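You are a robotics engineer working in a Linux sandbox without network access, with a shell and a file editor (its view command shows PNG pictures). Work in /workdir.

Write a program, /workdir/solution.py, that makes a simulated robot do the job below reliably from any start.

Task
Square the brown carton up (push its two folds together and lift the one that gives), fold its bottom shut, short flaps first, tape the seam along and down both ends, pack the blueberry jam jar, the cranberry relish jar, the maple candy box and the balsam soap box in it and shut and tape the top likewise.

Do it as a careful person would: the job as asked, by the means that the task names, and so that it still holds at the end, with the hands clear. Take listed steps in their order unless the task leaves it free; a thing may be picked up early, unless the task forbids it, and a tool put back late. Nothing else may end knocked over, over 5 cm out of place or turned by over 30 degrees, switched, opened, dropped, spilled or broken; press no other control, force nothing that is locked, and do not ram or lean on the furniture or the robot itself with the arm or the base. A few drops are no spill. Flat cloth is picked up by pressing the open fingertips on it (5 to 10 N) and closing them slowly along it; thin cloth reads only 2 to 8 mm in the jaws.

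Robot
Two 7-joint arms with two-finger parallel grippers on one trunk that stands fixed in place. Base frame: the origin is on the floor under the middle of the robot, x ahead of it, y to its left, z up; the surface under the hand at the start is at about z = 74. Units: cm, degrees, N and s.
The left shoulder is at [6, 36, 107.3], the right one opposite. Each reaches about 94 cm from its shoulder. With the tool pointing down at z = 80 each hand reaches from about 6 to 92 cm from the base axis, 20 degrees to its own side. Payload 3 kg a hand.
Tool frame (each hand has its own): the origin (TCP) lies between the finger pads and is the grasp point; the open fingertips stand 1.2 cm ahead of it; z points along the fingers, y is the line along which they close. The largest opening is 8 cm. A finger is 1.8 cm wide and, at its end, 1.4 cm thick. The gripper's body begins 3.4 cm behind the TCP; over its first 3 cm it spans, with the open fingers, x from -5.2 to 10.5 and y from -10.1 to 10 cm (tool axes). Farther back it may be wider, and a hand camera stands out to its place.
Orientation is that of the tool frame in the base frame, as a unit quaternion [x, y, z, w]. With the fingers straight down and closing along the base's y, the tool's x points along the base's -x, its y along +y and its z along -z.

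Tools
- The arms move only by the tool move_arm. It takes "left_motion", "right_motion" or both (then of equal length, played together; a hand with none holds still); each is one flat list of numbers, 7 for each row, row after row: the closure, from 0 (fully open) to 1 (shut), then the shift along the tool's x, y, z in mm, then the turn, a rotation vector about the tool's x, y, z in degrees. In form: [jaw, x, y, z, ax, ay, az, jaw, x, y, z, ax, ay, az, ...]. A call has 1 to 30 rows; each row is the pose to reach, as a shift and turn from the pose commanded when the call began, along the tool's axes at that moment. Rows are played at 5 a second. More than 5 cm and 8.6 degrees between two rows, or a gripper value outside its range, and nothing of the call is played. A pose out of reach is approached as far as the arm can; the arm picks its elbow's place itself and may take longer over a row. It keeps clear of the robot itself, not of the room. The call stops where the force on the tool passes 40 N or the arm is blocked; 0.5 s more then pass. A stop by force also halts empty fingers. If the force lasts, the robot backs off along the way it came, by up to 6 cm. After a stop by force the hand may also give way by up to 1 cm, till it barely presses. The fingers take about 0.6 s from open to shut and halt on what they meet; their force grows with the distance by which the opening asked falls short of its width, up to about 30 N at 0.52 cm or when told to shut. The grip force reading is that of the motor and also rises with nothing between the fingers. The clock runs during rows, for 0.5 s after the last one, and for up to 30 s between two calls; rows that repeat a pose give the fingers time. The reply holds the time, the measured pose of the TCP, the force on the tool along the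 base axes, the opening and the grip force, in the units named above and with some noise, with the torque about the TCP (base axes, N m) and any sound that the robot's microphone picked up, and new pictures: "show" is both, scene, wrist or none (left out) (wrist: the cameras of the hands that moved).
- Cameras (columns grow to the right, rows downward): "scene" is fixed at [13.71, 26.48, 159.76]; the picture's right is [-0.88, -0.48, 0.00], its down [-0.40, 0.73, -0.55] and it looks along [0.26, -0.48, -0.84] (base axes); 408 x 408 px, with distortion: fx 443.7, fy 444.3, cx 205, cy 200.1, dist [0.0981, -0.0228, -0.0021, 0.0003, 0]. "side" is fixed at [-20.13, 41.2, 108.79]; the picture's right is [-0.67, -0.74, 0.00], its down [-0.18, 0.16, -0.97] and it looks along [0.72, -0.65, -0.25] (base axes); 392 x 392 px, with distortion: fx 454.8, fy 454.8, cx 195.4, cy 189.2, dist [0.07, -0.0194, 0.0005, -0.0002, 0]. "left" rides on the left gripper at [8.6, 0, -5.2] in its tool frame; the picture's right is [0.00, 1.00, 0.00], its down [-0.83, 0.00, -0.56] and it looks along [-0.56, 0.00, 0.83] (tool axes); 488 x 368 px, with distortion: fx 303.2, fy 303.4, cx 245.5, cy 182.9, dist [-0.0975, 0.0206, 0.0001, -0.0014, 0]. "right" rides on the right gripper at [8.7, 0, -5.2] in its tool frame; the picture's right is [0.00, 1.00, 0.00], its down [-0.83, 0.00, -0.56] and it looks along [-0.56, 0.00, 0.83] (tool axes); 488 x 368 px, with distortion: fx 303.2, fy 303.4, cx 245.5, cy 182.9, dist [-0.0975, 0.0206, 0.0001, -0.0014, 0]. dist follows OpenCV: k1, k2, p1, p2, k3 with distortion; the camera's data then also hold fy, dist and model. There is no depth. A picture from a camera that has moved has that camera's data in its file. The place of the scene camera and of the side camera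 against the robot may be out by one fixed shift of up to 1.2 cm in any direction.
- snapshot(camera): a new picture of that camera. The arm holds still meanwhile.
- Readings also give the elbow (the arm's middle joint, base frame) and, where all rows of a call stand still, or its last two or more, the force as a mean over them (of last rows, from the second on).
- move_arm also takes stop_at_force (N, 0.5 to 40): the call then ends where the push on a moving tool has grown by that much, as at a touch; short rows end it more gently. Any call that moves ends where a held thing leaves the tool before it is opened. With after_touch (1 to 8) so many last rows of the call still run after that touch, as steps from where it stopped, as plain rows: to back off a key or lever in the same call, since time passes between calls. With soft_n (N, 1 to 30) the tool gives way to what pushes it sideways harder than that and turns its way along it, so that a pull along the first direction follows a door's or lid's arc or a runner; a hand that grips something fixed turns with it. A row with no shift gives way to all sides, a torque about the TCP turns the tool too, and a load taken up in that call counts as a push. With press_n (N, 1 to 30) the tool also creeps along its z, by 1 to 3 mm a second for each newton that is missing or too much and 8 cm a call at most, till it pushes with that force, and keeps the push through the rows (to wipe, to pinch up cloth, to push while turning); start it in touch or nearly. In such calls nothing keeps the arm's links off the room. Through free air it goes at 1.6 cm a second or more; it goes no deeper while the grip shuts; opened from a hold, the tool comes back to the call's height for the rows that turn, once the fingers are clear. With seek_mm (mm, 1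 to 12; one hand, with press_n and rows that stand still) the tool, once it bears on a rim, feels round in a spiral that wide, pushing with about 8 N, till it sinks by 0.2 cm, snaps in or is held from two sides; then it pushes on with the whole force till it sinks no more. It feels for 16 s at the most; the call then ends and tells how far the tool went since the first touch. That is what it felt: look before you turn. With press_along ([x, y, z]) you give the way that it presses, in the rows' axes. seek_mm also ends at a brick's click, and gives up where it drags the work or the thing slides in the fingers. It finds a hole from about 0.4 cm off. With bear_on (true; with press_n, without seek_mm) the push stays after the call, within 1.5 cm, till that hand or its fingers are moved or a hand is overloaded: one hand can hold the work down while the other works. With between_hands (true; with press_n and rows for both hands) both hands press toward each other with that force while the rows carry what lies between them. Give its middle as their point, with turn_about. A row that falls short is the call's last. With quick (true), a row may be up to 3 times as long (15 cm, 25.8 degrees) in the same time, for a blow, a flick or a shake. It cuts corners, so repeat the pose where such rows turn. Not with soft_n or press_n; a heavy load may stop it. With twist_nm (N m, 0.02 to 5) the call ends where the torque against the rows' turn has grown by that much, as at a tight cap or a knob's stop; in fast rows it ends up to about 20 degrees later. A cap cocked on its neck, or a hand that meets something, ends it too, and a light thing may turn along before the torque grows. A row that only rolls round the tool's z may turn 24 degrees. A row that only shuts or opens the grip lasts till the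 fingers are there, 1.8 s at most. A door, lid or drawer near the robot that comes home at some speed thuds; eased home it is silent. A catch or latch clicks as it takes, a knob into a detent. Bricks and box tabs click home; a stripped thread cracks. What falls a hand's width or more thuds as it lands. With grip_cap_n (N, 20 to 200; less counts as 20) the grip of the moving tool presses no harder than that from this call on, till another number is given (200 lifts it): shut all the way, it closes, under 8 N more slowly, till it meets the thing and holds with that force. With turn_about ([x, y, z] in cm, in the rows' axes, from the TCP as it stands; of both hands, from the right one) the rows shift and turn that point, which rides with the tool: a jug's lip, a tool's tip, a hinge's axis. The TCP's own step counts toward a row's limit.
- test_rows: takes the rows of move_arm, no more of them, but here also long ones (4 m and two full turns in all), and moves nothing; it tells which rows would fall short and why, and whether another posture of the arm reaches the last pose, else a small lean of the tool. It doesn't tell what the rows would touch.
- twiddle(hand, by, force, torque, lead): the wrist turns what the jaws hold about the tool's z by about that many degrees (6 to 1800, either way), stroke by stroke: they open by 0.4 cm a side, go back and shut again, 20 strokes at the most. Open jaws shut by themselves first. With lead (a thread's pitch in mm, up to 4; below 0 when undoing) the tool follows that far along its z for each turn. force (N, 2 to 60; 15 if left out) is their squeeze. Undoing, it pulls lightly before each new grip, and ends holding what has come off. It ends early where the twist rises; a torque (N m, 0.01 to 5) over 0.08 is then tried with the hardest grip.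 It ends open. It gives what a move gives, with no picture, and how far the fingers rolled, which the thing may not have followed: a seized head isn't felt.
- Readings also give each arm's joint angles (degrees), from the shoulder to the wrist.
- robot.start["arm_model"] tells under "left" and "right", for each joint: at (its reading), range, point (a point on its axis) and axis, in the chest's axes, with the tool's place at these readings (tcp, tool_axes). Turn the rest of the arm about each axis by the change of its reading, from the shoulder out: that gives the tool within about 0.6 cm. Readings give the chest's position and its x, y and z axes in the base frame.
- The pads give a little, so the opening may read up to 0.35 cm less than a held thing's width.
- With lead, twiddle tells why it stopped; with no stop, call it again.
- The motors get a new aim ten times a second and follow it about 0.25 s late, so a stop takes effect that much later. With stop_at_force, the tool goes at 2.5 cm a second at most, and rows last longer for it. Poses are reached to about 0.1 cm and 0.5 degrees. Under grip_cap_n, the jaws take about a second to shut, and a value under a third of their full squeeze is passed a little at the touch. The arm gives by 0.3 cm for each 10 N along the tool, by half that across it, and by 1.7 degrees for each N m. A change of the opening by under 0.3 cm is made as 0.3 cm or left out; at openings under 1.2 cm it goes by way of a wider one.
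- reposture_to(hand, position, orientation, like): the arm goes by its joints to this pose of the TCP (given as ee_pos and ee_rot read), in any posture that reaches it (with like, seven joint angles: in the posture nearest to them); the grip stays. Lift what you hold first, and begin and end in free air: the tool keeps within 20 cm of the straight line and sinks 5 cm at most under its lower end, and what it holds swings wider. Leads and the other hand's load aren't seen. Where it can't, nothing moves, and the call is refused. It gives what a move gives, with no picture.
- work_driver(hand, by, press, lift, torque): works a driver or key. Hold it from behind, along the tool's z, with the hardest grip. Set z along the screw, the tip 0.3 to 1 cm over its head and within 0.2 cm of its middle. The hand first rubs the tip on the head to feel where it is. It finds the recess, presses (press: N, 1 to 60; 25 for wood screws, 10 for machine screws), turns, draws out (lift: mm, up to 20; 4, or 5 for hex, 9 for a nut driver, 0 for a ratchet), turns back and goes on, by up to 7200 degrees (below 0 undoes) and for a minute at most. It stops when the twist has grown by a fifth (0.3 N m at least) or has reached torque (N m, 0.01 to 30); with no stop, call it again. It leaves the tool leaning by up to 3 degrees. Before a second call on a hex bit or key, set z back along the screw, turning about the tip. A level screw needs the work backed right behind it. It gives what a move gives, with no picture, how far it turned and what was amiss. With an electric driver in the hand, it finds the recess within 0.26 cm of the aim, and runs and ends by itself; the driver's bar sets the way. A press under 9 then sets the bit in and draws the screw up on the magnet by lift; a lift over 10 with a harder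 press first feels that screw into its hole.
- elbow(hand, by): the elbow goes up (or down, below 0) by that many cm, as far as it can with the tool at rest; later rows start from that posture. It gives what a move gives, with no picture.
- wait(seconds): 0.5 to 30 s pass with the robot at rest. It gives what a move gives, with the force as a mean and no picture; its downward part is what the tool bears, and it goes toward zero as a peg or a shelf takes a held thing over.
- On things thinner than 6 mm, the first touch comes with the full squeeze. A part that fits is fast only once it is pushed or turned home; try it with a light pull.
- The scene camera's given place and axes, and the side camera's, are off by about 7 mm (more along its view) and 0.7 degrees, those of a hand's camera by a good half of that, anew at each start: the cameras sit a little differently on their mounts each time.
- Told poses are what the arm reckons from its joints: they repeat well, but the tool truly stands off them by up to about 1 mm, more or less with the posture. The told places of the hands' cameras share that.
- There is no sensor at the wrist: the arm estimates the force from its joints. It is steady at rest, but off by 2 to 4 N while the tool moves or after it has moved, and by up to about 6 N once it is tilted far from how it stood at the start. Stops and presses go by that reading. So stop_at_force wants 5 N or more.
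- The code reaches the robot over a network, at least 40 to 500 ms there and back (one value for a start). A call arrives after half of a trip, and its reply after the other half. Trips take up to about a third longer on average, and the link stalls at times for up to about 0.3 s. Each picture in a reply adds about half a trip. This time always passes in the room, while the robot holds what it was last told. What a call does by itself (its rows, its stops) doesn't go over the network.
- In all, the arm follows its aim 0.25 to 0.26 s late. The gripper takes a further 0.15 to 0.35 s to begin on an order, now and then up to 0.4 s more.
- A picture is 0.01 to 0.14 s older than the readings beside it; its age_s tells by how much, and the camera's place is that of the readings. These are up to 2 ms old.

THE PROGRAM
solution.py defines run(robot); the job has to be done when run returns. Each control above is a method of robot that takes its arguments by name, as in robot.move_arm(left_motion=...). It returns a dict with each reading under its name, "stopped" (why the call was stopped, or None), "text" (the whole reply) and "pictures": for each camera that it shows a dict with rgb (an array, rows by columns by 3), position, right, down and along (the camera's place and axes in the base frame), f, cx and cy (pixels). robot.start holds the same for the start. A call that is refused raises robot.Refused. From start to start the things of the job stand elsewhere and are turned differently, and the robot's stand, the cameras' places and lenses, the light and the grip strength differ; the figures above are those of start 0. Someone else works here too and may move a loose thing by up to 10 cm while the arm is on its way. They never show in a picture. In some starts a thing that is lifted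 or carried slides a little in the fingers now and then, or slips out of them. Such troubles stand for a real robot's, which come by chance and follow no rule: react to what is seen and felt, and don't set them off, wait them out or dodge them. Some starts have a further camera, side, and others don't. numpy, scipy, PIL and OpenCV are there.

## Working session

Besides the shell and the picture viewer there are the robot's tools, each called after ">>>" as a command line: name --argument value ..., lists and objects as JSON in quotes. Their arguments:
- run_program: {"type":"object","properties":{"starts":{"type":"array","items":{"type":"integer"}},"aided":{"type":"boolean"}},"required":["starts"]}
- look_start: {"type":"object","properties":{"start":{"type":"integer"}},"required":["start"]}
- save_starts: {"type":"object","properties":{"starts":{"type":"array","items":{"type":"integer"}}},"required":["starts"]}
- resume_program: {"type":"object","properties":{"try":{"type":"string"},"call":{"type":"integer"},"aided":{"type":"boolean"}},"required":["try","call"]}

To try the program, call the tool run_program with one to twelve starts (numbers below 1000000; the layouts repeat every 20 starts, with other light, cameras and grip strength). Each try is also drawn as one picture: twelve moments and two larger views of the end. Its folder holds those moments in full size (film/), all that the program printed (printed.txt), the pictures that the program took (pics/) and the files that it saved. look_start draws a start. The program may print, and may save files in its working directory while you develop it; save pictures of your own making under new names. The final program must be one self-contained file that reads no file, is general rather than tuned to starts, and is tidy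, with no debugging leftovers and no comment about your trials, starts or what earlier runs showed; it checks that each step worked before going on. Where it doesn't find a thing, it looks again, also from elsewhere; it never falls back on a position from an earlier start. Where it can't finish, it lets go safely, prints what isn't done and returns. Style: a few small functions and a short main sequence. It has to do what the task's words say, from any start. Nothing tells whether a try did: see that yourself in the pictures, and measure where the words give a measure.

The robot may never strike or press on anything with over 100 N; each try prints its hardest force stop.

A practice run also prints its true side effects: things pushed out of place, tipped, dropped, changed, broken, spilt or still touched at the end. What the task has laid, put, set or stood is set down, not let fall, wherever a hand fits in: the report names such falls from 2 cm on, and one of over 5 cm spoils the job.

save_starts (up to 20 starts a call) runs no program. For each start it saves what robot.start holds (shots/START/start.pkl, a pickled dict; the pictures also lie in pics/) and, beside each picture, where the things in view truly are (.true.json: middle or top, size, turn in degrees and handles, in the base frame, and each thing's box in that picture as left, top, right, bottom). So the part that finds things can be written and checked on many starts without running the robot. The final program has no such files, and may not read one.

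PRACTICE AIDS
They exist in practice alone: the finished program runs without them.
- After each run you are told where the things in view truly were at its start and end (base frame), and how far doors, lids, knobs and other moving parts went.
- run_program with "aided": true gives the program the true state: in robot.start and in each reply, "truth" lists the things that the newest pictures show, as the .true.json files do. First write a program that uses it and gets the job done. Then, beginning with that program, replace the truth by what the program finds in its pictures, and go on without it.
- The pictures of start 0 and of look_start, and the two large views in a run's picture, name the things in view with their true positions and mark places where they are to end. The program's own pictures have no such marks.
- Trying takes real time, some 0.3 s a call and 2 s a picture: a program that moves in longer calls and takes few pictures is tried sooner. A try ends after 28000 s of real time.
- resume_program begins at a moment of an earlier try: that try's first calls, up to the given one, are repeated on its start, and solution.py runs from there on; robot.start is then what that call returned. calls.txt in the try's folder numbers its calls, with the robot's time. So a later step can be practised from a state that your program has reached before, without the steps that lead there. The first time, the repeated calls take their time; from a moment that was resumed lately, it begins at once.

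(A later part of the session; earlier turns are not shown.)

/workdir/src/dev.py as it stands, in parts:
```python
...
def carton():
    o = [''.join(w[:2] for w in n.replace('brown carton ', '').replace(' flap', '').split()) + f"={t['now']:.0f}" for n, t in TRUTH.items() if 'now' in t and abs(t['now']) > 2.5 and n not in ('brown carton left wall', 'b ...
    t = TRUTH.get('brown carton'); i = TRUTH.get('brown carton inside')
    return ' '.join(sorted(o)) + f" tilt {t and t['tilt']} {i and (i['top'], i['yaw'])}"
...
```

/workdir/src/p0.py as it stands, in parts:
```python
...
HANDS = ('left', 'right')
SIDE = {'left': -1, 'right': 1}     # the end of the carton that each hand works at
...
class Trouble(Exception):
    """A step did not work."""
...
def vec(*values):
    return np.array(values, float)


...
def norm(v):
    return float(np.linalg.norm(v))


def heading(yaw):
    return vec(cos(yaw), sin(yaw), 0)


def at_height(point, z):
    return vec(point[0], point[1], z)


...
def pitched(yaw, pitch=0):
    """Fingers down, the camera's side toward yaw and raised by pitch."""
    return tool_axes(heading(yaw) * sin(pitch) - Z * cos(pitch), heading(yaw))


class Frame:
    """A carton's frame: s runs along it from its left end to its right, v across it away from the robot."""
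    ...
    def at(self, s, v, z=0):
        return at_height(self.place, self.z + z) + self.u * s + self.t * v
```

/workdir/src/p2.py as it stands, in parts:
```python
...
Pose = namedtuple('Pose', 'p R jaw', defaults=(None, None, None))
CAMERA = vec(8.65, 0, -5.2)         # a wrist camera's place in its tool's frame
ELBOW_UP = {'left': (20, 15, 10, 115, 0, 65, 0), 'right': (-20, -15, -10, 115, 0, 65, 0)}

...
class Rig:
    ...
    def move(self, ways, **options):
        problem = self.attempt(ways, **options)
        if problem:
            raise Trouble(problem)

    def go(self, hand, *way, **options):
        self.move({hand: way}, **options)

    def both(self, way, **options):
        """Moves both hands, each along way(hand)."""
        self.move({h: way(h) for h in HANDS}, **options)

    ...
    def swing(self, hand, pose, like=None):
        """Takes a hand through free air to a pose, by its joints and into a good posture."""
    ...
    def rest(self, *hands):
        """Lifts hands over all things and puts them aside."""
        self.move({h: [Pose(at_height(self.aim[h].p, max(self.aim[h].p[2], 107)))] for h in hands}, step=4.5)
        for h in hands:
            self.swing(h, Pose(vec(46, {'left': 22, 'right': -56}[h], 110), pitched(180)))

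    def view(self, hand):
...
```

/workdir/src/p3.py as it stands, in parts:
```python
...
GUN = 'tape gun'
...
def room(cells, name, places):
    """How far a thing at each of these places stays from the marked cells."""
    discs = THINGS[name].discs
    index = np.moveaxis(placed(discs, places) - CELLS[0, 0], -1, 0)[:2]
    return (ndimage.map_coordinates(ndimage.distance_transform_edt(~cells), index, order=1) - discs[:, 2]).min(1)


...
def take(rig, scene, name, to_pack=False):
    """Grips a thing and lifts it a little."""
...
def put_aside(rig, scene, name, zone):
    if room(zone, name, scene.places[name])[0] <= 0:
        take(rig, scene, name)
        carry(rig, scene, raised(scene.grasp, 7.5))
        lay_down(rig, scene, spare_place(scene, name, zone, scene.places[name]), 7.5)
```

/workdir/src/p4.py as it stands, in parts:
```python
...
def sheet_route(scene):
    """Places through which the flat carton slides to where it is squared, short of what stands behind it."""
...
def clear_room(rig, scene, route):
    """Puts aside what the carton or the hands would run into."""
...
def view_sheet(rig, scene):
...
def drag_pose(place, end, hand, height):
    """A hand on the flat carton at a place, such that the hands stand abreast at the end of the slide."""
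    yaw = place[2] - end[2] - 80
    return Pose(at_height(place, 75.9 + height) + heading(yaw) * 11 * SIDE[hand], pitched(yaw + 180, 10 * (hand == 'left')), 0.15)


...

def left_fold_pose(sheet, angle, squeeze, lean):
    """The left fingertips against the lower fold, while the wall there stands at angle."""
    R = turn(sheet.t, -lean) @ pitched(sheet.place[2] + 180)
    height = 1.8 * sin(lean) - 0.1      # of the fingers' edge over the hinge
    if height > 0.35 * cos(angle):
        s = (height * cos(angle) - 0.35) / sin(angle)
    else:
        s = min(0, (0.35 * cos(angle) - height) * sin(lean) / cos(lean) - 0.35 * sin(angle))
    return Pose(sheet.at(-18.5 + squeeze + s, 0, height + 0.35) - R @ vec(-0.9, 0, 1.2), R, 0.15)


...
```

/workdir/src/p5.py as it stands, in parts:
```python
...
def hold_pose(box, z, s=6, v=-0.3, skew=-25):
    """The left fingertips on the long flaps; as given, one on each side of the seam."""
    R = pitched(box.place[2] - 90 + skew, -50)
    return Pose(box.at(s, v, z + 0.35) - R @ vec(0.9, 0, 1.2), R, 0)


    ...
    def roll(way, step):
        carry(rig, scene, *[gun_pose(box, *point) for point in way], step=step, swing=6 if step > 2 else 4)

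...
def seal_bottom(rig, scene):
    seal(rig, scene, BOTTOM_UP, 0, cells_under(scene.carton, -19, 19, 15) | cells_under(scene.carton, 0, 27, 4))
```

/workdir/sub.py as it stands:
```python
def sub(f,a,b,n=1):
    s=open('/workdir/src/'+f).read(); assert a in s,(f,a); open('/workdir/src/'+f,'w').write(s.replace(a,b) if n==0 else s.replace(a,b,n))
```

```bash
cd /workdir && cat src/p5.py
```

```text
# ---------------------------------------------------------------- folding and taping

BOTTOM_UP, UPRIGHT = 92.65, 85.25       # the height of the upper flaps' hinges


def outline(z):
    return Shape(oblong(22.7, 15.7, z), 'warm', 'not warm')


def find_box(rig, scene, z, shape=None, good=0.6):
    """Looks where the carton stands, shut or of the shape given. Returns its frame at the hinges' height z."""
    place = locate(rig, shape or outline(z + 0.35), scene.carton * vec(1, 1, 1, 0), good=good)
    if place is None:
        raise Trouble('the carton is not as it should be')
    scene.carton = place
    return Frame(place, z)


def flap_pose(box, hand, long, angle, face, gap=0):
    """Fingers on the outside (face 1) or the inside (face -1) of a flap that leans inward by angle."""
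    inward = -SIDE[hand] * (box.t if long else box.u)
    station = SIDE[hand] * (2 - max(angle, 0) / 17)       # the hands pass each other as the long flaps come down
    hinge = box.at(station, 7.5 * SIDE[hand]) if long else box.at(11 * SIDE[hand], 0, -0.35)
    lean = {'left': 28, 'right': 40}[hand] if long else 35
    R = tool_axes(inward * sin(lean) - Z * cos(lean), -box.t)
    if hand == 'right' and not long:
        R = turn(box.u, -18) @ R
    along, normal = Z * cos(angle) + inward * sin(angle), face * (Z * sin(angle) - inward * cos(angle))
    steep = -R[:, 2] @ normal
    if steep > 0:       # the fingertips touch the flap's face
        reach, off = 6.5 - min(2, 3 * steep), vec(0.9, 1.4) @ abs(normal @ R[:, :2])
    else:       # the fingers' sides touch its edge
        reach, off = 6.5, ((0.9 if long else 1.9) - 1.1 * steep) / (-R[:, 2] @ along)
    return Pose(hinge + along * reach + normal * (off + gap + 0.35 * (face > 0)) - R[:, 2] * 1.2, R, 0 if long else 1)


def sweep(rig, box, long, face, angles, step=1, **options):
    """Both hands bend a pair of flaps through these angles. Returns why they stopped short, or None."""
    return rig.attempt({h: [flap_pose(box, h, long, a, face) for a in angles] for h in HANDS}, step=step, **options)


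def tuck_pose(box, hand, angle, gap=0):
    """The inner one of the open fingers on a short flap, so that it can follow the flap into the carton."""
    inward = -SIDE[hand] * box.u
    R = turn(box.u, -22 * (hand == 'right')) @ tool_axes(inward * sin(12) - Z * cos(12), -box.t)
    along, normal = Z * cos(angle) + inward * sin(angle), Z * sin(angle) - inward * cos(angle)
    touch = box.at(11 * SIDE[hand], -2, -0.35) + along * (5 if angle < 75 else 3.6) + normal * (0.35 + gap)
    return Pose(touch - R @ vec(-0.9 * (hand == 'right'), SIDE[hand] * (5.4 if angle < 78 else 4), 1.2), R, 0)


def fold_short(rig, box, dwell):
    """Folds the short flaps in, and holds them well past level for a while so that they stay level."""
    rig.both(lambda h: [raised(tuck_pose(box, h, 0, 1.5), 8), tuck_pose(box, h, 0, 1.5)])
    angles = (0, 15, 30, 45, 60, 77, 79, 90, 105, 120, 135, 150)
    rig.both(lambda h: [tuck_pose(box, h, a) for a in (*angles, {'left': 162, 'right': 155}[h])], step=1)
    rig.wait(dwell)
    rig.both(lambda h: [tuck_pose(box, h, a) for a in (150, 130, 110, 90, 79)], step=1.5)
    rig.both(lambda h: [rig.here(h, Z * 12 + box.u * SIDE[h] * 4)], step=2.5)


def hold_pose(box, z, s=6, v=-0.3, skew=-25):
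    """The left fingertips on the long flaps; as given, one on each side of the seam."""
    R = pitched(box.place[2] - 90 + skew, -50)
    return Pose(box.at(s, v, z + 0.35) - R @ vec(0.9, 0, 1.2), R, 0)


def fold_long(rig, box, start):
    """Folds the long flaps from the angle start and leaves the left hand on them. Fails if they catch."""
    def beside(hand, out, up):
        pose = flap_pose(box, hand, True, start, 1, 1.2)
        return pose._replace(p=pose.p + box.t * SIDE[hand] * out * (start < 0) + Z * up)

    rig.both(lambda h: [beside(h, 0, 0)._replace(p=box.at(13 * SIDE[h], 13 * SIDE[h], 15)),
                        beside(h, 2.5, 5), beside(h, 2.5, 0), beside(h, 0, 0)])
    if sweep(rig, box, True, 1, range(start, 41, 10), step=0.8, stop_at_force=15) or sweep(rig, box, True, 1, (50, 60, 70, 80, 88, 96)):
        rig.both(lambda h: [rig.here(h, box.t * SIDE[h] * 2 + Z), rig.here(h, box.t * SIDE[h] * 4 + Z * 8)])
        rig.rest(*HANDS)
        return False
    rig.go('left', rig.here('left', Z * 3), hold_pose(box, 2.5, v=-1), hold_pose(box, -1.25), step=1, swing=6)
    rig.go('right', rig.here('right', Z * 3 + box.t), rig.here('right', Z * 12 + box.t * 6), step=2)
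    if rig.force('left')[2] < 6:
        raise Trouble('the left hand finds no flaps under it')
    return True


def gun_pose(box, s, z, slope, v=0):
    """The grip on the gun that has the roller at (s, v, z) and the handle rising toward the right end by slope."""
    ahead, side = -box.u * cos(slope) - Z * sin(slope), Z * cos(slope) - box.u * sin(slope)
    under = np.cross(side, ahead)
    return Pose(box.at(s, v, z + 0.35) - ahead * 18.9 + side * 3.35 + under * 0.3,
                tool_axes(under * cos(16) + ahead * sin(16), -ahead), 1)


def lay_tape(rig, scene, z):
    """Rolls a strip up the left end, along the seam and down the right end, and tears it off."""
    def roll(way, step):
        carry(rig, scene, *[gun_pose(box, *point) for point in way], step=step, swing=6 if step > 2 else 4)

    box = find_box(rig, scene, z, good=0.4)
    take(rig, scene, GUN)
    carry(rig, scene, raised(scene.grasp, 26))
    roll([(24, 3, 70, 8), (8, 4, 90, 7), (-6, 4, 90, 7), (-16, 3, 100)], 2.5)
    roll([(-15, -5.1, 115), (-13, -5.1, 115)], 1.5)
    roll([(-11.7, -5.1, 115)] * 3, 0.4)
    roll([(-11.8, -4.1, 112), (-11.8, -2.2, 100), (-11.8, -0.6, 90)], 0.6)
    roll([(-11.85, 0, 80), (-11.6, 0.6, 74), (-11.1, 1.1, 70), (-10.8, 1.5, 70), (-10.6, 1.5, 70), (-10.3, 0.95, 70), (-9, 0.95, 76)], 0.45)
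    rig.go('left', hold_pose(box, 2), hold_pose(box, 2, 2, -5.8, 0), hold_pose(box, -1.25, 2, -5.8, 0), step=1.5)
    roll([(0.4, 0.95, 72), (10.9, 0.92, 68)], 0.8)
    roll([(11.4, 1, 68), (12.3, 0.9, 68), (12.9, 0.4, 68), (12.9, -0.3, 66), (11.5, -0.8, 62), (11.4, -0.8, 32)], 0.75)
    roll([(10.6, -0.6, 28), (10, -0.4, 25), (10, -4.5, 25)], 0.5)
    roll([(15, -4.5, 25), (20, -4, 35)], 0.8)
    roll([(24, 3, 70, 8)], 2.1)


def taped(rig, box):
    """Whether tape, which is more saturated than card, lies along the seam and down both ends."""
    for end, yaw, pitch in ((0, 270, 34), (-1, 180, 15), (1, 250, 34)):
        view = rig.look('right', box.at(24 * end, 0, 26), box.place[2] + yaw, pitch)
        track = [(11.35 * end, z) for z in (-1, -1.7, -2.4, -3)] if end else [(s, 0.35) for s in range(-10, 11, 2)]
        sat = view.sample(view.sat, np.array([[box.at(s, v, z) for v in (-4.5, -0.8, 0.8, 4.5)] for s, z in track]))
        DEV('contrast', sat[:, 1:3].min(1) - sat[:, ::3].mean(1))
        if (sat[:, 1:3].min(1) - sat[:, ::3].mean(1) < 0.1).sum() > 1:
            return False
    return True


def return_gun(rig, scene, zone):
    """Lays the gun where it belongs, or aside while that place is in the zone."""
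    if scene.held is None:
        take(rig, scene, GUN)
        carry(rig, scene, raised(scene.grasp, 26))
    lay_down(rig, scene, spare_place(scene, GUN, zone, scene.gun_home), 26)


def seal(rig, scene, z, long_start, zone):
    """Folds the upper flaps shut, short ones first, and tapes them."""
    box = Frame(scene.carton, z)
    for dwell in (17, 28, 28):
        fold_short(rig, box, dwell)
        if fold_long(rig, box, long_start):
            break
    else:
        raise Trouble('the long flaps catch on the short ones')
    for attempt in range(3):
        if attempt and not fold_long(rig, box, 0):
            break
        again(lay_tape, rig, scene, z)
        rig.go('left', rig.here('left', Z * 5), rig.here('left', Z * 13 - box.u * 12), step=2)
        again(return_gun, rig, scene, zone)
        rig.rest(*HANDS)
        box = find_box(rig, scene, z)
        if taped(rig, box):
            return
    raise Trouble('the tape does not lie along the seam and down both ends')


def seal_bottom(rig, scene):
    seal(rig, scene, BOTTOM_UP, 0, cells_under(scene.carton, -19, 19, 15) | cells_under(scene.carton, 0, 27, 4))
```

```bash
cd /workdir && cat src/p6.py src/p7.py; cat dev.py 2>/dev/null || cat src/dev.py; cat mkd.sh
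```

```text
# ---------------------------------------------------------------- turning the carton over and packing it

CLAMP_POSTURE = {'left': (-10, 56, 56, 111, 46, 30, -126), 'right': (54, 45, -80, 158, 94, 109, -168)}
# The goods in their order, each with the side or the end of the carton that it goes to.
GOODS = {'blueberry jam jar': -1, 'cranberry relish jar': 1, 'maple candy box': 1, 'balsam soap box': -1}
FLAPS = np.r_[oblong(37.2, 14.8, UPRIGHT + 0.6), oblong(22, 30.2, UPRIGHT + 0.6)]
SPREAD = Shape(FLAPS[(abs(FLAPS[:, :2]) > (12, 8.5)).any(1)], 'warm', 'not warm')      # the top flaps level


def clamp_pose(box, hand, roll, tilt, z, gap):
    """A level hand against an end wall, rolled about the carton's length."""
    inward, camera = -SIDE[hand] * box.u, turn(box.u, -roll) @ -Z
    R = tool_axes(inward * cos(tilt) + camera * sin(tilt), camera)
    edge = -0.9 * np.sign(tilt)
    return Pose(at_height(box.place, z) - inward * (11.35 + gap) + camera * edge - R @ vec(edge, 0, 1.2), R, 0.2)


def turn_over(rig, scene):
    """Rolls the carton onto its taped bottom between the two hands."""
    def follow(way, **options):
        rig.both(lambda h: [clamp_pose(box, h, *point) for point in way], **options)

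    def clamped():
        return (rig.force('right') - rig.force('left')) @ box.u > 10

    for _ in range(3):
        box = find_box(rig, scene, BOTTOM_UP)
        rig.rest(*HANDS)
        for h in HANDS:
            rig.swing(h, clamp_pose(box, h, 0, 25, 100, 7), CLAMP_POSTURE[h])
        follow([(0, 25, 100, 7), (0, 9, 84.8, 2)], step=2)
        follow([(0, 9, 84.8, -0.6)] * 2, step=0.5)
        if clamped():
            break
        follow([(0, 9, 84.8, 2), (0, 25, 100, 7)])
        rig.rest(*HANDS)
    else:
        raise Trouble('the hands get no hold on the carton')
    follow([(0, 6, 91, -0.6)], step=1)
    follow([(roll, 6 - roll / 15, 91, -0.6) for roll in range(10, 181, 10)], swing=6)
    follow([(180, -9, 83.2, -0.6)], step=1)
    if not clamped():
        raise Trouble('the carton has left the hands')
    follow([(180, -9, 82, -0.6), (180, -9, 82, 0.6), (180, -9, 83, 2.5)], step=0.5)
    follow([(180, -25, 100, 7)], step=2.5)
    rig.rest(*HANDS)
    find_box(rig, scene, UPRIGHT, outline(UPRIGHT + 7.5))


def bend_out(rig, box, long):
    """Bends a pair of top flaps out and far down, so that they spring back to about level."""
    def inside(hand, up):
        return raised(flap_pose(box, hand, long, 0, -1, 1.2), up)

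    rig.both(lambda h: [inside(h, 0)._replace(p=box.at(15 * SIDE[h], 9 * SIDE[h] * long, 14))])
    rig.both(lambda h: [Pose(box.at(2 * SIDE[h], 7 * SIDE[h], 11))] * long + [inside(h, 3.5), inside(h, 0)])
    if not sweep(rig, box, long, -1, range(0, -161, -10)):
        sweep(rig, box, long, -1, range(-160, -69, 10), step=1.5)
    rig.both(lambda h: [rig.here(h, Z * 10)])


def open_top(rig, scene):
    """Spreads the four top flaps, so that a hand can dip into the carton."""
    for _ in range(3):
        box = Frame(scene.carton, UPRIGHT)
        bend_out(rig, box, False)
        bend_out(rig, box, True)
        rig.rest(*HANDS)
        box = find_box(rig, scene, UPRIGHT, SPREAD, good=0.3)
        flaps = np.array([[box.at(s * 16.5 + k * v, v * 13 - abs(k * s), 0.5) for k in (-3, 0, 3)] for s, v in ((1, 0), (-1, 0), (0, 1), (0, -1))])
        if rig.seen.sample(rig.seen.masks['warm'], flaps).mean(1).min() > 0.5:
            return
    raise Trouble('the top flaps do not stay open')


def packed_pose(box, name):
    """Where the hand lets go of one of the goods: the jars stand in the middle, the boxes lie at the ends."""
    side = GOODS[name]
    if 'jar' in name:
        return Pose(box.at(0, 3.3 * side, -5.2), pitched(box.place[2] + 90 * side, 18), 0.15)
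    return Pose(box.at(5.7 * side, 2.3, -3.95), turn(box.t, -15 * side) @ pitched(box.place[2] - 90), 0.28)


def put_in(rig, scene, name):
    take(rig, scene, name, to_pack=True)
    grasp, goal = scene.grasp, packed_pose(Frame(scene.carton, UPRIGHT), name)
    between = Pose(at_height((grasp.p + goal.p) / 2, 95), pitched(80, 18))
    carry(rig, scene, Pose(at_height(grasp.p, 95)), between, Pose(at_height(goal.p, 95), goal.R))
    set_down(rig, scene, goal)
    del scene.places[name]
    rig.go('left', raised(between, 4))


def pack(rig, scene):
    for name in GOODS:
        rig.rest('right')
        again(put_in, rig, scene, name)
        rig.rest('left')
        find_box(rig, scene, UPRIGHT, SPREAD, good=0.3)


def seal_top(rig, scene):
    """Brings the short flaps back up from under them, then folds and tapes the top like the bottom."""
    def under(hand, out, up):
        pose = flap_pose(box, hand, False, -90, 1, 0.5)
        return pose._replace(p=pose.p + box.u * SIDE[hand] * out + Z * up)

    box = Frame(scene.carton, UPRIGHT)
    rig.rest(*HANDS)
    rig.both(lambda h: [under(h, 3, 12), under(h, 3, 0), under(h, 0, 0)])
    if sweep(rig, box, False, 1, range(-90, 41, 10)) or sweep(rig, box, False, 1, range(40, -21, -10), step=1.5):
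        raise Trouble('the short top flaps do not come up')
    rig.both(lambda h: [rig.here(h, Z * 6)])
    seal(rig, scene, UPRIGHT, -90, cells_under(scene.carton, -11, 11, 8))
    rig.rest(*HANDS)


# ---------------------------------------------------------------- the job

STEPS = {'find the things': look_round,
         'square the carton up': square_up,
         'stand it bottom up': stand_up,
         'make its corners square': true_up,
         'shut and tape its bottom': seal_bottom,
         'turn it over': turn_over,
         'open its top': open_top,
         'pack the goods': pack,
         'shut and tape its top': seal_top}


def let_go(rig, scene):
    """Puts back what is held and takes the hands clear."""
    with suppress(Trouble):
        if scene.held:
            hand = THINGS[scene.held].hand
            carry(rig, scene, Pose(at_height(rig.aim[hand].p, max(rig.aim[hand].p[2] + 8, 103))))
            lay_down(rig, scene, scene.places[scene.held], 26)
    if scene.held:
        rig.attempt({THINGS[scene.held].hand: [rig.here(THINGS[scene.held].hand, -Z * 35)]}, step=0.5, stop_at_force=8)
    rig.attempt({h: [Pose(jaw=0)] * 4 + [rig.here(h, Z * 12)] for h in HANDS})
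    with suppress(Trouble):
        rig.rest(*HANDS)


def run(robot):
    rig, scene = Rig(robot), Scene()
    for number, step in enumerate(STEPS.values()):
        try:
            step(rig, scene)
        except Trouble as why:
            print(f'Stopped: {why}. Not done: {", ".join(list(STEPS)[number:])}.')
            let_go(rig, scene)
            return
    print('The carton is packed and taped at its bottom and top.')


# ---- dev hooks
import pickle, base64, zlib, traceback
np.set_printoptions(precision=2, suppress=True, linewidth=200)
VERBOSE = False; SC = []; REL = [None, None]; TRUTH = {}; CALLS = [0]; RIG = []; LOG = open('log.txt', 'w')
def log(*a): print(*a, file=LOG, flush=True)
class Spy:
    def __init__(s, r): s.r = r; s.start = r.start; s.Refused = r.Refused; s.note(r.start)
    def note(s, x):
        for t in x.get('truth') or []: TRUTH[t['name']] = t
    def __getattr__(s, n):
        def f(**kw):
            x = getattr(s.r, n)(**kw); CALLS[0] += 1; s.note(x)
            ex = [l for l in x['text'].split('\n') if not l.startswith(('time','left_','right_','chest','left joints','right joints','pictures','stops so far','stopped in','heard: rip'))] if n != 'snapshot' else []
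            if x.get('stopped'): ex.append(x['stopped'].split(';')[0])
            if ex: log(f'  !{CALLS[0]} {n} in', [q.name for q in traceback.extract_stack()[:-1] if q.name not in ('g', 'f', 'play', 'attempt', 'move', 'go', 'both', 'again')][-2:], ' / '.join(ex).replace('approached as far as the arm can', '')[:230])
            if SC and SC[0].held and n != 'snapshot':
                name = SC[0].held; h = THINGS[name].hand; t = truth_of(name)
                if t:
                    R = Rotation.from_quat(x[h + '_ee_rot']).as_matrix(); rel = R.T @ (vec(*t[0]) - x[h + '_ee_pos'])
                    if VERBOSE or REL[0] != name or norm(rel - REL[1]) > 0.3:
                        log(f"    ~{CALLS[0]} t={x['time']:.1f} {name[:9]} rel {rel} z {x[h + '_ee_pos'][2]:.0f} tilt {t[2]} o {x[h + '_opening']} g {x[h + '_gripper_force']} F {vec(*x[h + '_contact_force'])} T {R.T @ x[h + '_wrist_torque']}"); REL[:] = name, rel
            return x
        return f
def say(tag=''):
    g = RIG[0]; l = g.state
    log(f"#{CALLS[0]} {tag} t={l['time']:.0f}", *[f"| {h[0]} {g.measured(h,0).p.round(1)} F{g.force(h).round(0)} o{l[h+'_opening']:.1f} {[round(v) for v in l[h+'_joint angles']]}" for h in HANDS])
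def carton():
    o = [''.join(w[:2] for w in n.replace('brown carton ', '').replace(' flap', '').split()) + f"={t['now']:.0f}" for n, t in TRUTH.items() if 'now' in t and abs(t['now']) > 2.5 and n not in ('brown carton left wall', 'brown carton right wall')]
    t = TRUTH.get('brown carton'); i = TRUTH.get('brown carton inside')
    return ' '.join(sorted(o)) + f" tilt {t and t['tilt']} {i and (i['top'], i['yaw'])}"
def spy(name, after):
    f = globals()[name]
    def g(*a, **k):
        r = f(*a, **k); after(r, *a); return r
    globals()[name] = g
def truth_of(name):
    t = TRUTH.get('red tape gun' if name == GUN else name); return t and (t['centre'], t['yaw'], t.get('tilt'))
_fit = fit; LAST = [0]
def fit(*a, **k):
    r = _fit(*a, **k); LAST[0] = r[1]; return r
def peek(rig):
    if TRUTH: rig.robot.snapshot(camera='scene')
    return carton()
def DEV(tag, *a): log('   ', tag, *a)
spy('take', lambda r, rig, sc, n, *a: log(f'#{CALLS[0]} took', n, sc.places[n][:3], truth_of(n), 'o', rig.opening(THINGS[n].hand)))
spy('locate', lambda r, *a: log(f'#{CALLS[0]} locate', r, round(float(LAST[0]), 2), carton()))
spy('view_sheet', lambda r, rig, sc: log(f'#{CALLS[0]} sheet', Frame(sc.carton, 0).at(-7.5, 0)[:2], sc.carton[2].round(1), round(float(LAST[0]), 2), truth_of('brown carton')))
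spy('fold_short', lambda r, rig, *a: log(f'#{CALLS[0]} short', peek(rig)))
spy('fold_long', lambda r, rig, *a: log(f'#{CALLS[0]} long', r, rig.force('left')))
spy('put_in', lambda r, rig, sc, n: (peek(rig), log(f'#{CALLS[0]} packed', n, truth_of(n))))
def keep(tag, scene):
    rig = RIG[0]; log(f"#{CALLS[0]} KEEP {tag} t={rig.state['time']:.0f}")
    d = dict(calls=CALLS[0], aim={h: tuple(a) for h, a in rig.aim.items()}, gains=rig.gains, offset=rig.offset, scene=dict(vars(scene), grasp=None), step=tag)
    open(f'keep_{tag}.txt', 'w').write(base64.b64encode(zlib.compress(pickle.dumps(d))).decode())
BLOB = None
def run(robot):
    rig, scene, first = Rig(Spy(robot)), Scene(), 0; RIG.append(rig); SC.append(scene)
    if BLOB:
        d = pickle.loads(zlib.decompress(base64.b64decode(BLOB))); CALLS[0] = d['calls']; first = d['step'] + 1
        rig.aim = {h: Pose(*a) for h, a in d['aim'].items()}; rig.gains = d['gains']; rig.offset = d['offset']; scene.__dict__.update(d['scene'])
    for number, step in list(enumerate(STEPS.values()))[first:]:
        try:
            step(rig, scene); keep(number, scene)
            if number == 0: log('edge', scene.edge, 'work', scene.work, rig.offset)
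        except Trouble as why:
            log('STOP', why, [f'{q.name}:{q.lineno}' for q in traceback.extract_tb(why.__traceback__)]); say('END'); print('STOP', number, str(why)[:150])
            let_go(rig, scene); return
    print('DONE')
#!/bin/bash
# mkd.sh [keep file]: dev build, optionally resuming after a kept step
cd /workdir; cat src/p[0-7].py src/dev.py > solution.py
[ -n "$1" ] && echo "BLOB = '$(cat $1)'" >> solution.py
cd tmp && python3 -c "import sys; sys.path.insert(0,'..'); import solution" && python3 -m pyflakes ../solution.py 2>/dev/null | grep -v redefin
```

```bash
cd /workdir && cat sub.py && python3 - <<'EOF'
from sub import sub
# 1 tape
sub('p5.py', "(-10.3, 0.95, 70), (-9, 0.95, 76)], 0.45)", "(-10.3, 0.55, 70), (-9, 0.5, 72)], 0.45)")
sub('p5.py', """    rig.go('left', hold_pose(box, 2), hold_pose(box, 2, 2, -5.8, 0), hold_pose(box, -1.25, 2, -5.8, 0), step=1.5)
    roll([(0.4, 0.95, 72), (10.9, 0.92, 68)], 0.8)
    roll([(11.4, 1, 68), """, """    rig.go('left', hold_pose(box, 2), hold_pose(box, 2, 2, -5.8, -8), hold_pose(box, 0.7, 2, -5.8, -8), step=1.5)
    rig.go('left', hold_pose(box, -1, 2, -5.8, -8), step=0.5)
    roll([(-5, 0.4, 66), (10.6, 0.4, 66)], 0.8)
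    roll([(11.4, 0.9, 68), """)
# 2 long flaps
sub('p5.py', "lean = {'left': 28, 'right': 40}[hand] if long else 35", "lean = 28 + (hand == 'right') * min(12, abs(angle) / 5) if long else 35")
sub('p5.py', "box.at(13 * SIDE[h], 13 * SIDE[h], 15)),", "box.at(13 * SIDE[h], 13 * SIDE[h], 11.5)),")
sub('p5.py', """    box = Frame(scene.carton, z)
    for dwell in (17, 28, 28):
""", """    box = Frame(scene.carton, z)
    for dwell in (17, 28, 28):
""")
sub('p5.py', """def seal_bottom(rig, scene):
""", """def seal_bottom(rig, scene):
    rig.rest(*HANDS)
""")
# 3 drag
sub('p4.py', """    return Pose(at_height(place, 75.9 + height) + heading(yaw) * 11 * SIDE[hand], pitched(yaw + 180, 10 * (hand == 'left')), 0.15)""",
"""    point = at_height(place, 75.9 + height) + heading(yaw) * 13.5 * SIDE[hand] + heading(yaw + 90) * ahead
    return Pose(point, pitched(yaw + 180, 8 * (hand == 'left')), 0.5)""")
EOF
grep -n "drag_pose" -n src/p4.py; cat runs/048_start49/log.txt | tail -20; cat runs/048_start44/log.txt | tail -20
```

```text
def sub(f,a,b,n=1):
    s=open('/workdir/src/'+f).read(); assert a in s,(f,a); open('/workdir/src/'+f,'w').write(s.replace(a,b) if n==0 else s.replace(a,b,n))
50:def drag_pose(place, end, hand, height):
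70:        rig.both(lambda h: [drag_pose(scene.carton, end, h, 14), drag_pose(scene.carton, end, h, 1.5)])
71:        rig.both(lambda h: [drag_pose(scene.carton, end, h, -0.45)] * 2, step=0.6)
72:        rig.both(lambda h: [drag_pose(place, end, h, -0.45) for place in leg], step=1.2, swing=4)
73:        rig.both(lambda h: [drag_pose(end, end, h, 2), drag_pose(end, end, h, 16)])
#17 KEEP 0 t=29
edge 21.5 work [  42.5   -13.35 -112.      0.  ] {'left': array([-0.28,  0.32,  0.  ]), 'right': array([ 0.72, -0.14,  0.  ])}
#24 took tape gun [ 45.25 -37.31  14.43] ([45.4, -37.5, 79.0], 14.0, 0) o 2.21
#37 took blueberry jam jar [  50.57   13.63 -216.05] ([50.5, 13.7, 78.8], -41.0, 0) o 5.02
#50 took maple candy box [ 32.62  12.55 341.37] ([32.8, 12.5, 77.5], 161.0, 0) o 4.88
#60 sheet [ 39.29 -10.05] -11.5 0.74 ([38.8, -10.1, 74.2], -11.0, 0)
  !64 move_arm in ['square_up', 'bring_sheet'] left hand out of reach, : row 12 (row 12: the arm would meet the other arm; short by 0.5 cm and 1.0 degrees)
STOP left hand out of reach, approached as far as the arm can: row 12 (row 12: the arm would meet the other arm; short by 0.5 cm and 1.0 degrees) ['run:1175', 'square_up:722', 'bring_sheet:662', 'both:277', 'move:270']
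#64 END t=127 | l [39.6 -2.8 90.2] F[ 1. -1. -2.] o6.7 [36, 13, 13, 127, -4, 50, 2] | r [ 53.7 -20.   90. ] F[-1. -0. -2.] o6.7 [14, 8, 5, 137, -1, 35, 69]
#17 KEEP 0 t=26
edge 22.5 work [  42.5   -25.08 -112.      0.  ] {'left': array([ 0.52, -0.44,  0.  ]), 'right': array([-0.25, -0.26,  0.  ])}
#24 took blueberry jam jar [ 51.61  14.13 199.46] ([51.6, 14.1, 78.8], 64.0, 0) o 4.99
#37 took maple candy box [ 40.81   9.95 134.92] ([40.8, 9.9, 77.5], 135.0, 0) o 4.89
  !41 move_arm in ['set_down', 'carry'] stopped in row 6 (left hand): the force on the tool changed by as much as was asked
#48 sheet [ 40.35 -11.35] -101.7 0.61 ([40.5, -11.2, 74.2], -101.0, 0)
  !54 move_arm in ['square_up', 'bring_sheet'] stopped in row 2 (right hand): the force on the tool passed its limit at 44 N (the readings are from after the stop)
STOP stopped in row 2 (right hand): the force on the tool passed its limit at 44 N (the readings are from after the stop); the commanded pose is now the measured one ['run:1175', 'square_up:722', 'bring_sheet:664', 'both:277', 'move:270']
#54 END t=93 | l [38.2 -7.7 76.4] F[ 1. -0.  0.] o6.7 [42, 34, 11, 120, -20, 36, -17] | r [ 40.3 -29.7  76.5] F[-1. -0.  1.] o6.8 [9, 16, -1, 162, -9, 2, 103]
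```

```bash
cd /workdir && python3 - <<'EOF'
from sub import sub
s=open('src/p4.py').read()
a=s.index('def drag_pose'); b=s.index('def left_fold_pose')
s=s[:a]+'''def slide(rig, way):
    """Presses both hands on the flat carton and slides it along a way, at whose end the hands stand abreast."""
    def pose(hand, place, height):
        yaw = place[2] - way[-1][2] - 80
        point = at_height(place, 75.9 + height) + heading(yaw) * 13.5 * SIDE[hand] + heading(yaw + 90) * np.clip(44 - way[0][0], 0, 6)
        return Pose(point, pitched(yaw + 180, 8 * (hand == 'left')), 0.5)

    rig.rest(*HANDS)
    rig.both(lambda h: [pose(h, way[0], 14), pose(h, way[0], 1.5)])
    rig.both(lambda h: [pose(h, way[0], -0.45)] * 2, step=0.6)
    rig.both(lambda h: [pose(h, place, -0.45) for place in way], step=1.2, swing=4)
    rig.both(lambda h: [pose(h, way[-1], 2), pose(h, way[-1], 16)])


def bring_sheet(rig, scene):
    """Brings the flat carton to where it is squared."""
    route = sheet_route(scene)
    for _ in range(6):
        clear_room(rig, scene, route)
        view_sheet(rig, scene)
        route = sheet_route(scene)
        if (abs(scene.carton - route[-1]) < vec(1.5, 1.5, 5, 1)).all():
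            return
        clear_room(rig, scene, route)
        way = [scene.carton] + [place for place in route if abs(place[2] - scene.carton[2]) < 36]
        slide(rig, way)
        scene.carton = way[-1]
    raise Trouble('the flat carton does not slide into place')


'''+s[b:]
open('src/p4.py','w').write(s)
# 4 rest
sub('p2.py', '''        self.move({h: [Pose(at_height(self.aim[h].p, max(self.aim[h].p[2], 107)))] for h in hands}, step=4.5)
        for h in hands:
            self.swing(h, Pose(vec(46, {'left': 22, 'right': -56}[h], 110), pitched(180)))
''', '''        hands = [h for h in hands if norm(self.aim[h].p - ASIDE[h]) > 0.5]
        if hands:
            self.move({h: [Pose(at_height(self.aim[h].p, max(self.aim[h].p[2], 107)))] for h in hands}, step=4.5)
        for h in hands:
            self.swing(h, Pose(ASIDE[h], pitched(180)))
''')
sub('p2.py', "ELBOW_UP =", "ASIDE = {'left': vec(46, 22, 110), 'right': vec(46, -56, 110)}\nELBOW_UP =")
sub('p3.py', """    if room(zone, name, scene.places[name])[0] <= 0:
        take(""", """    if room(zone, name, scene.places[name])[0] <= 0:
        rig.rest('left' if name == GUN else 'right')
        take(""")
EOF
./mkd.sh; ls runs | tail -8
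```

```text
045_start39
046_start23
047_start23
048_start44
048_start46
048_start49
048_start51
049_start51
```

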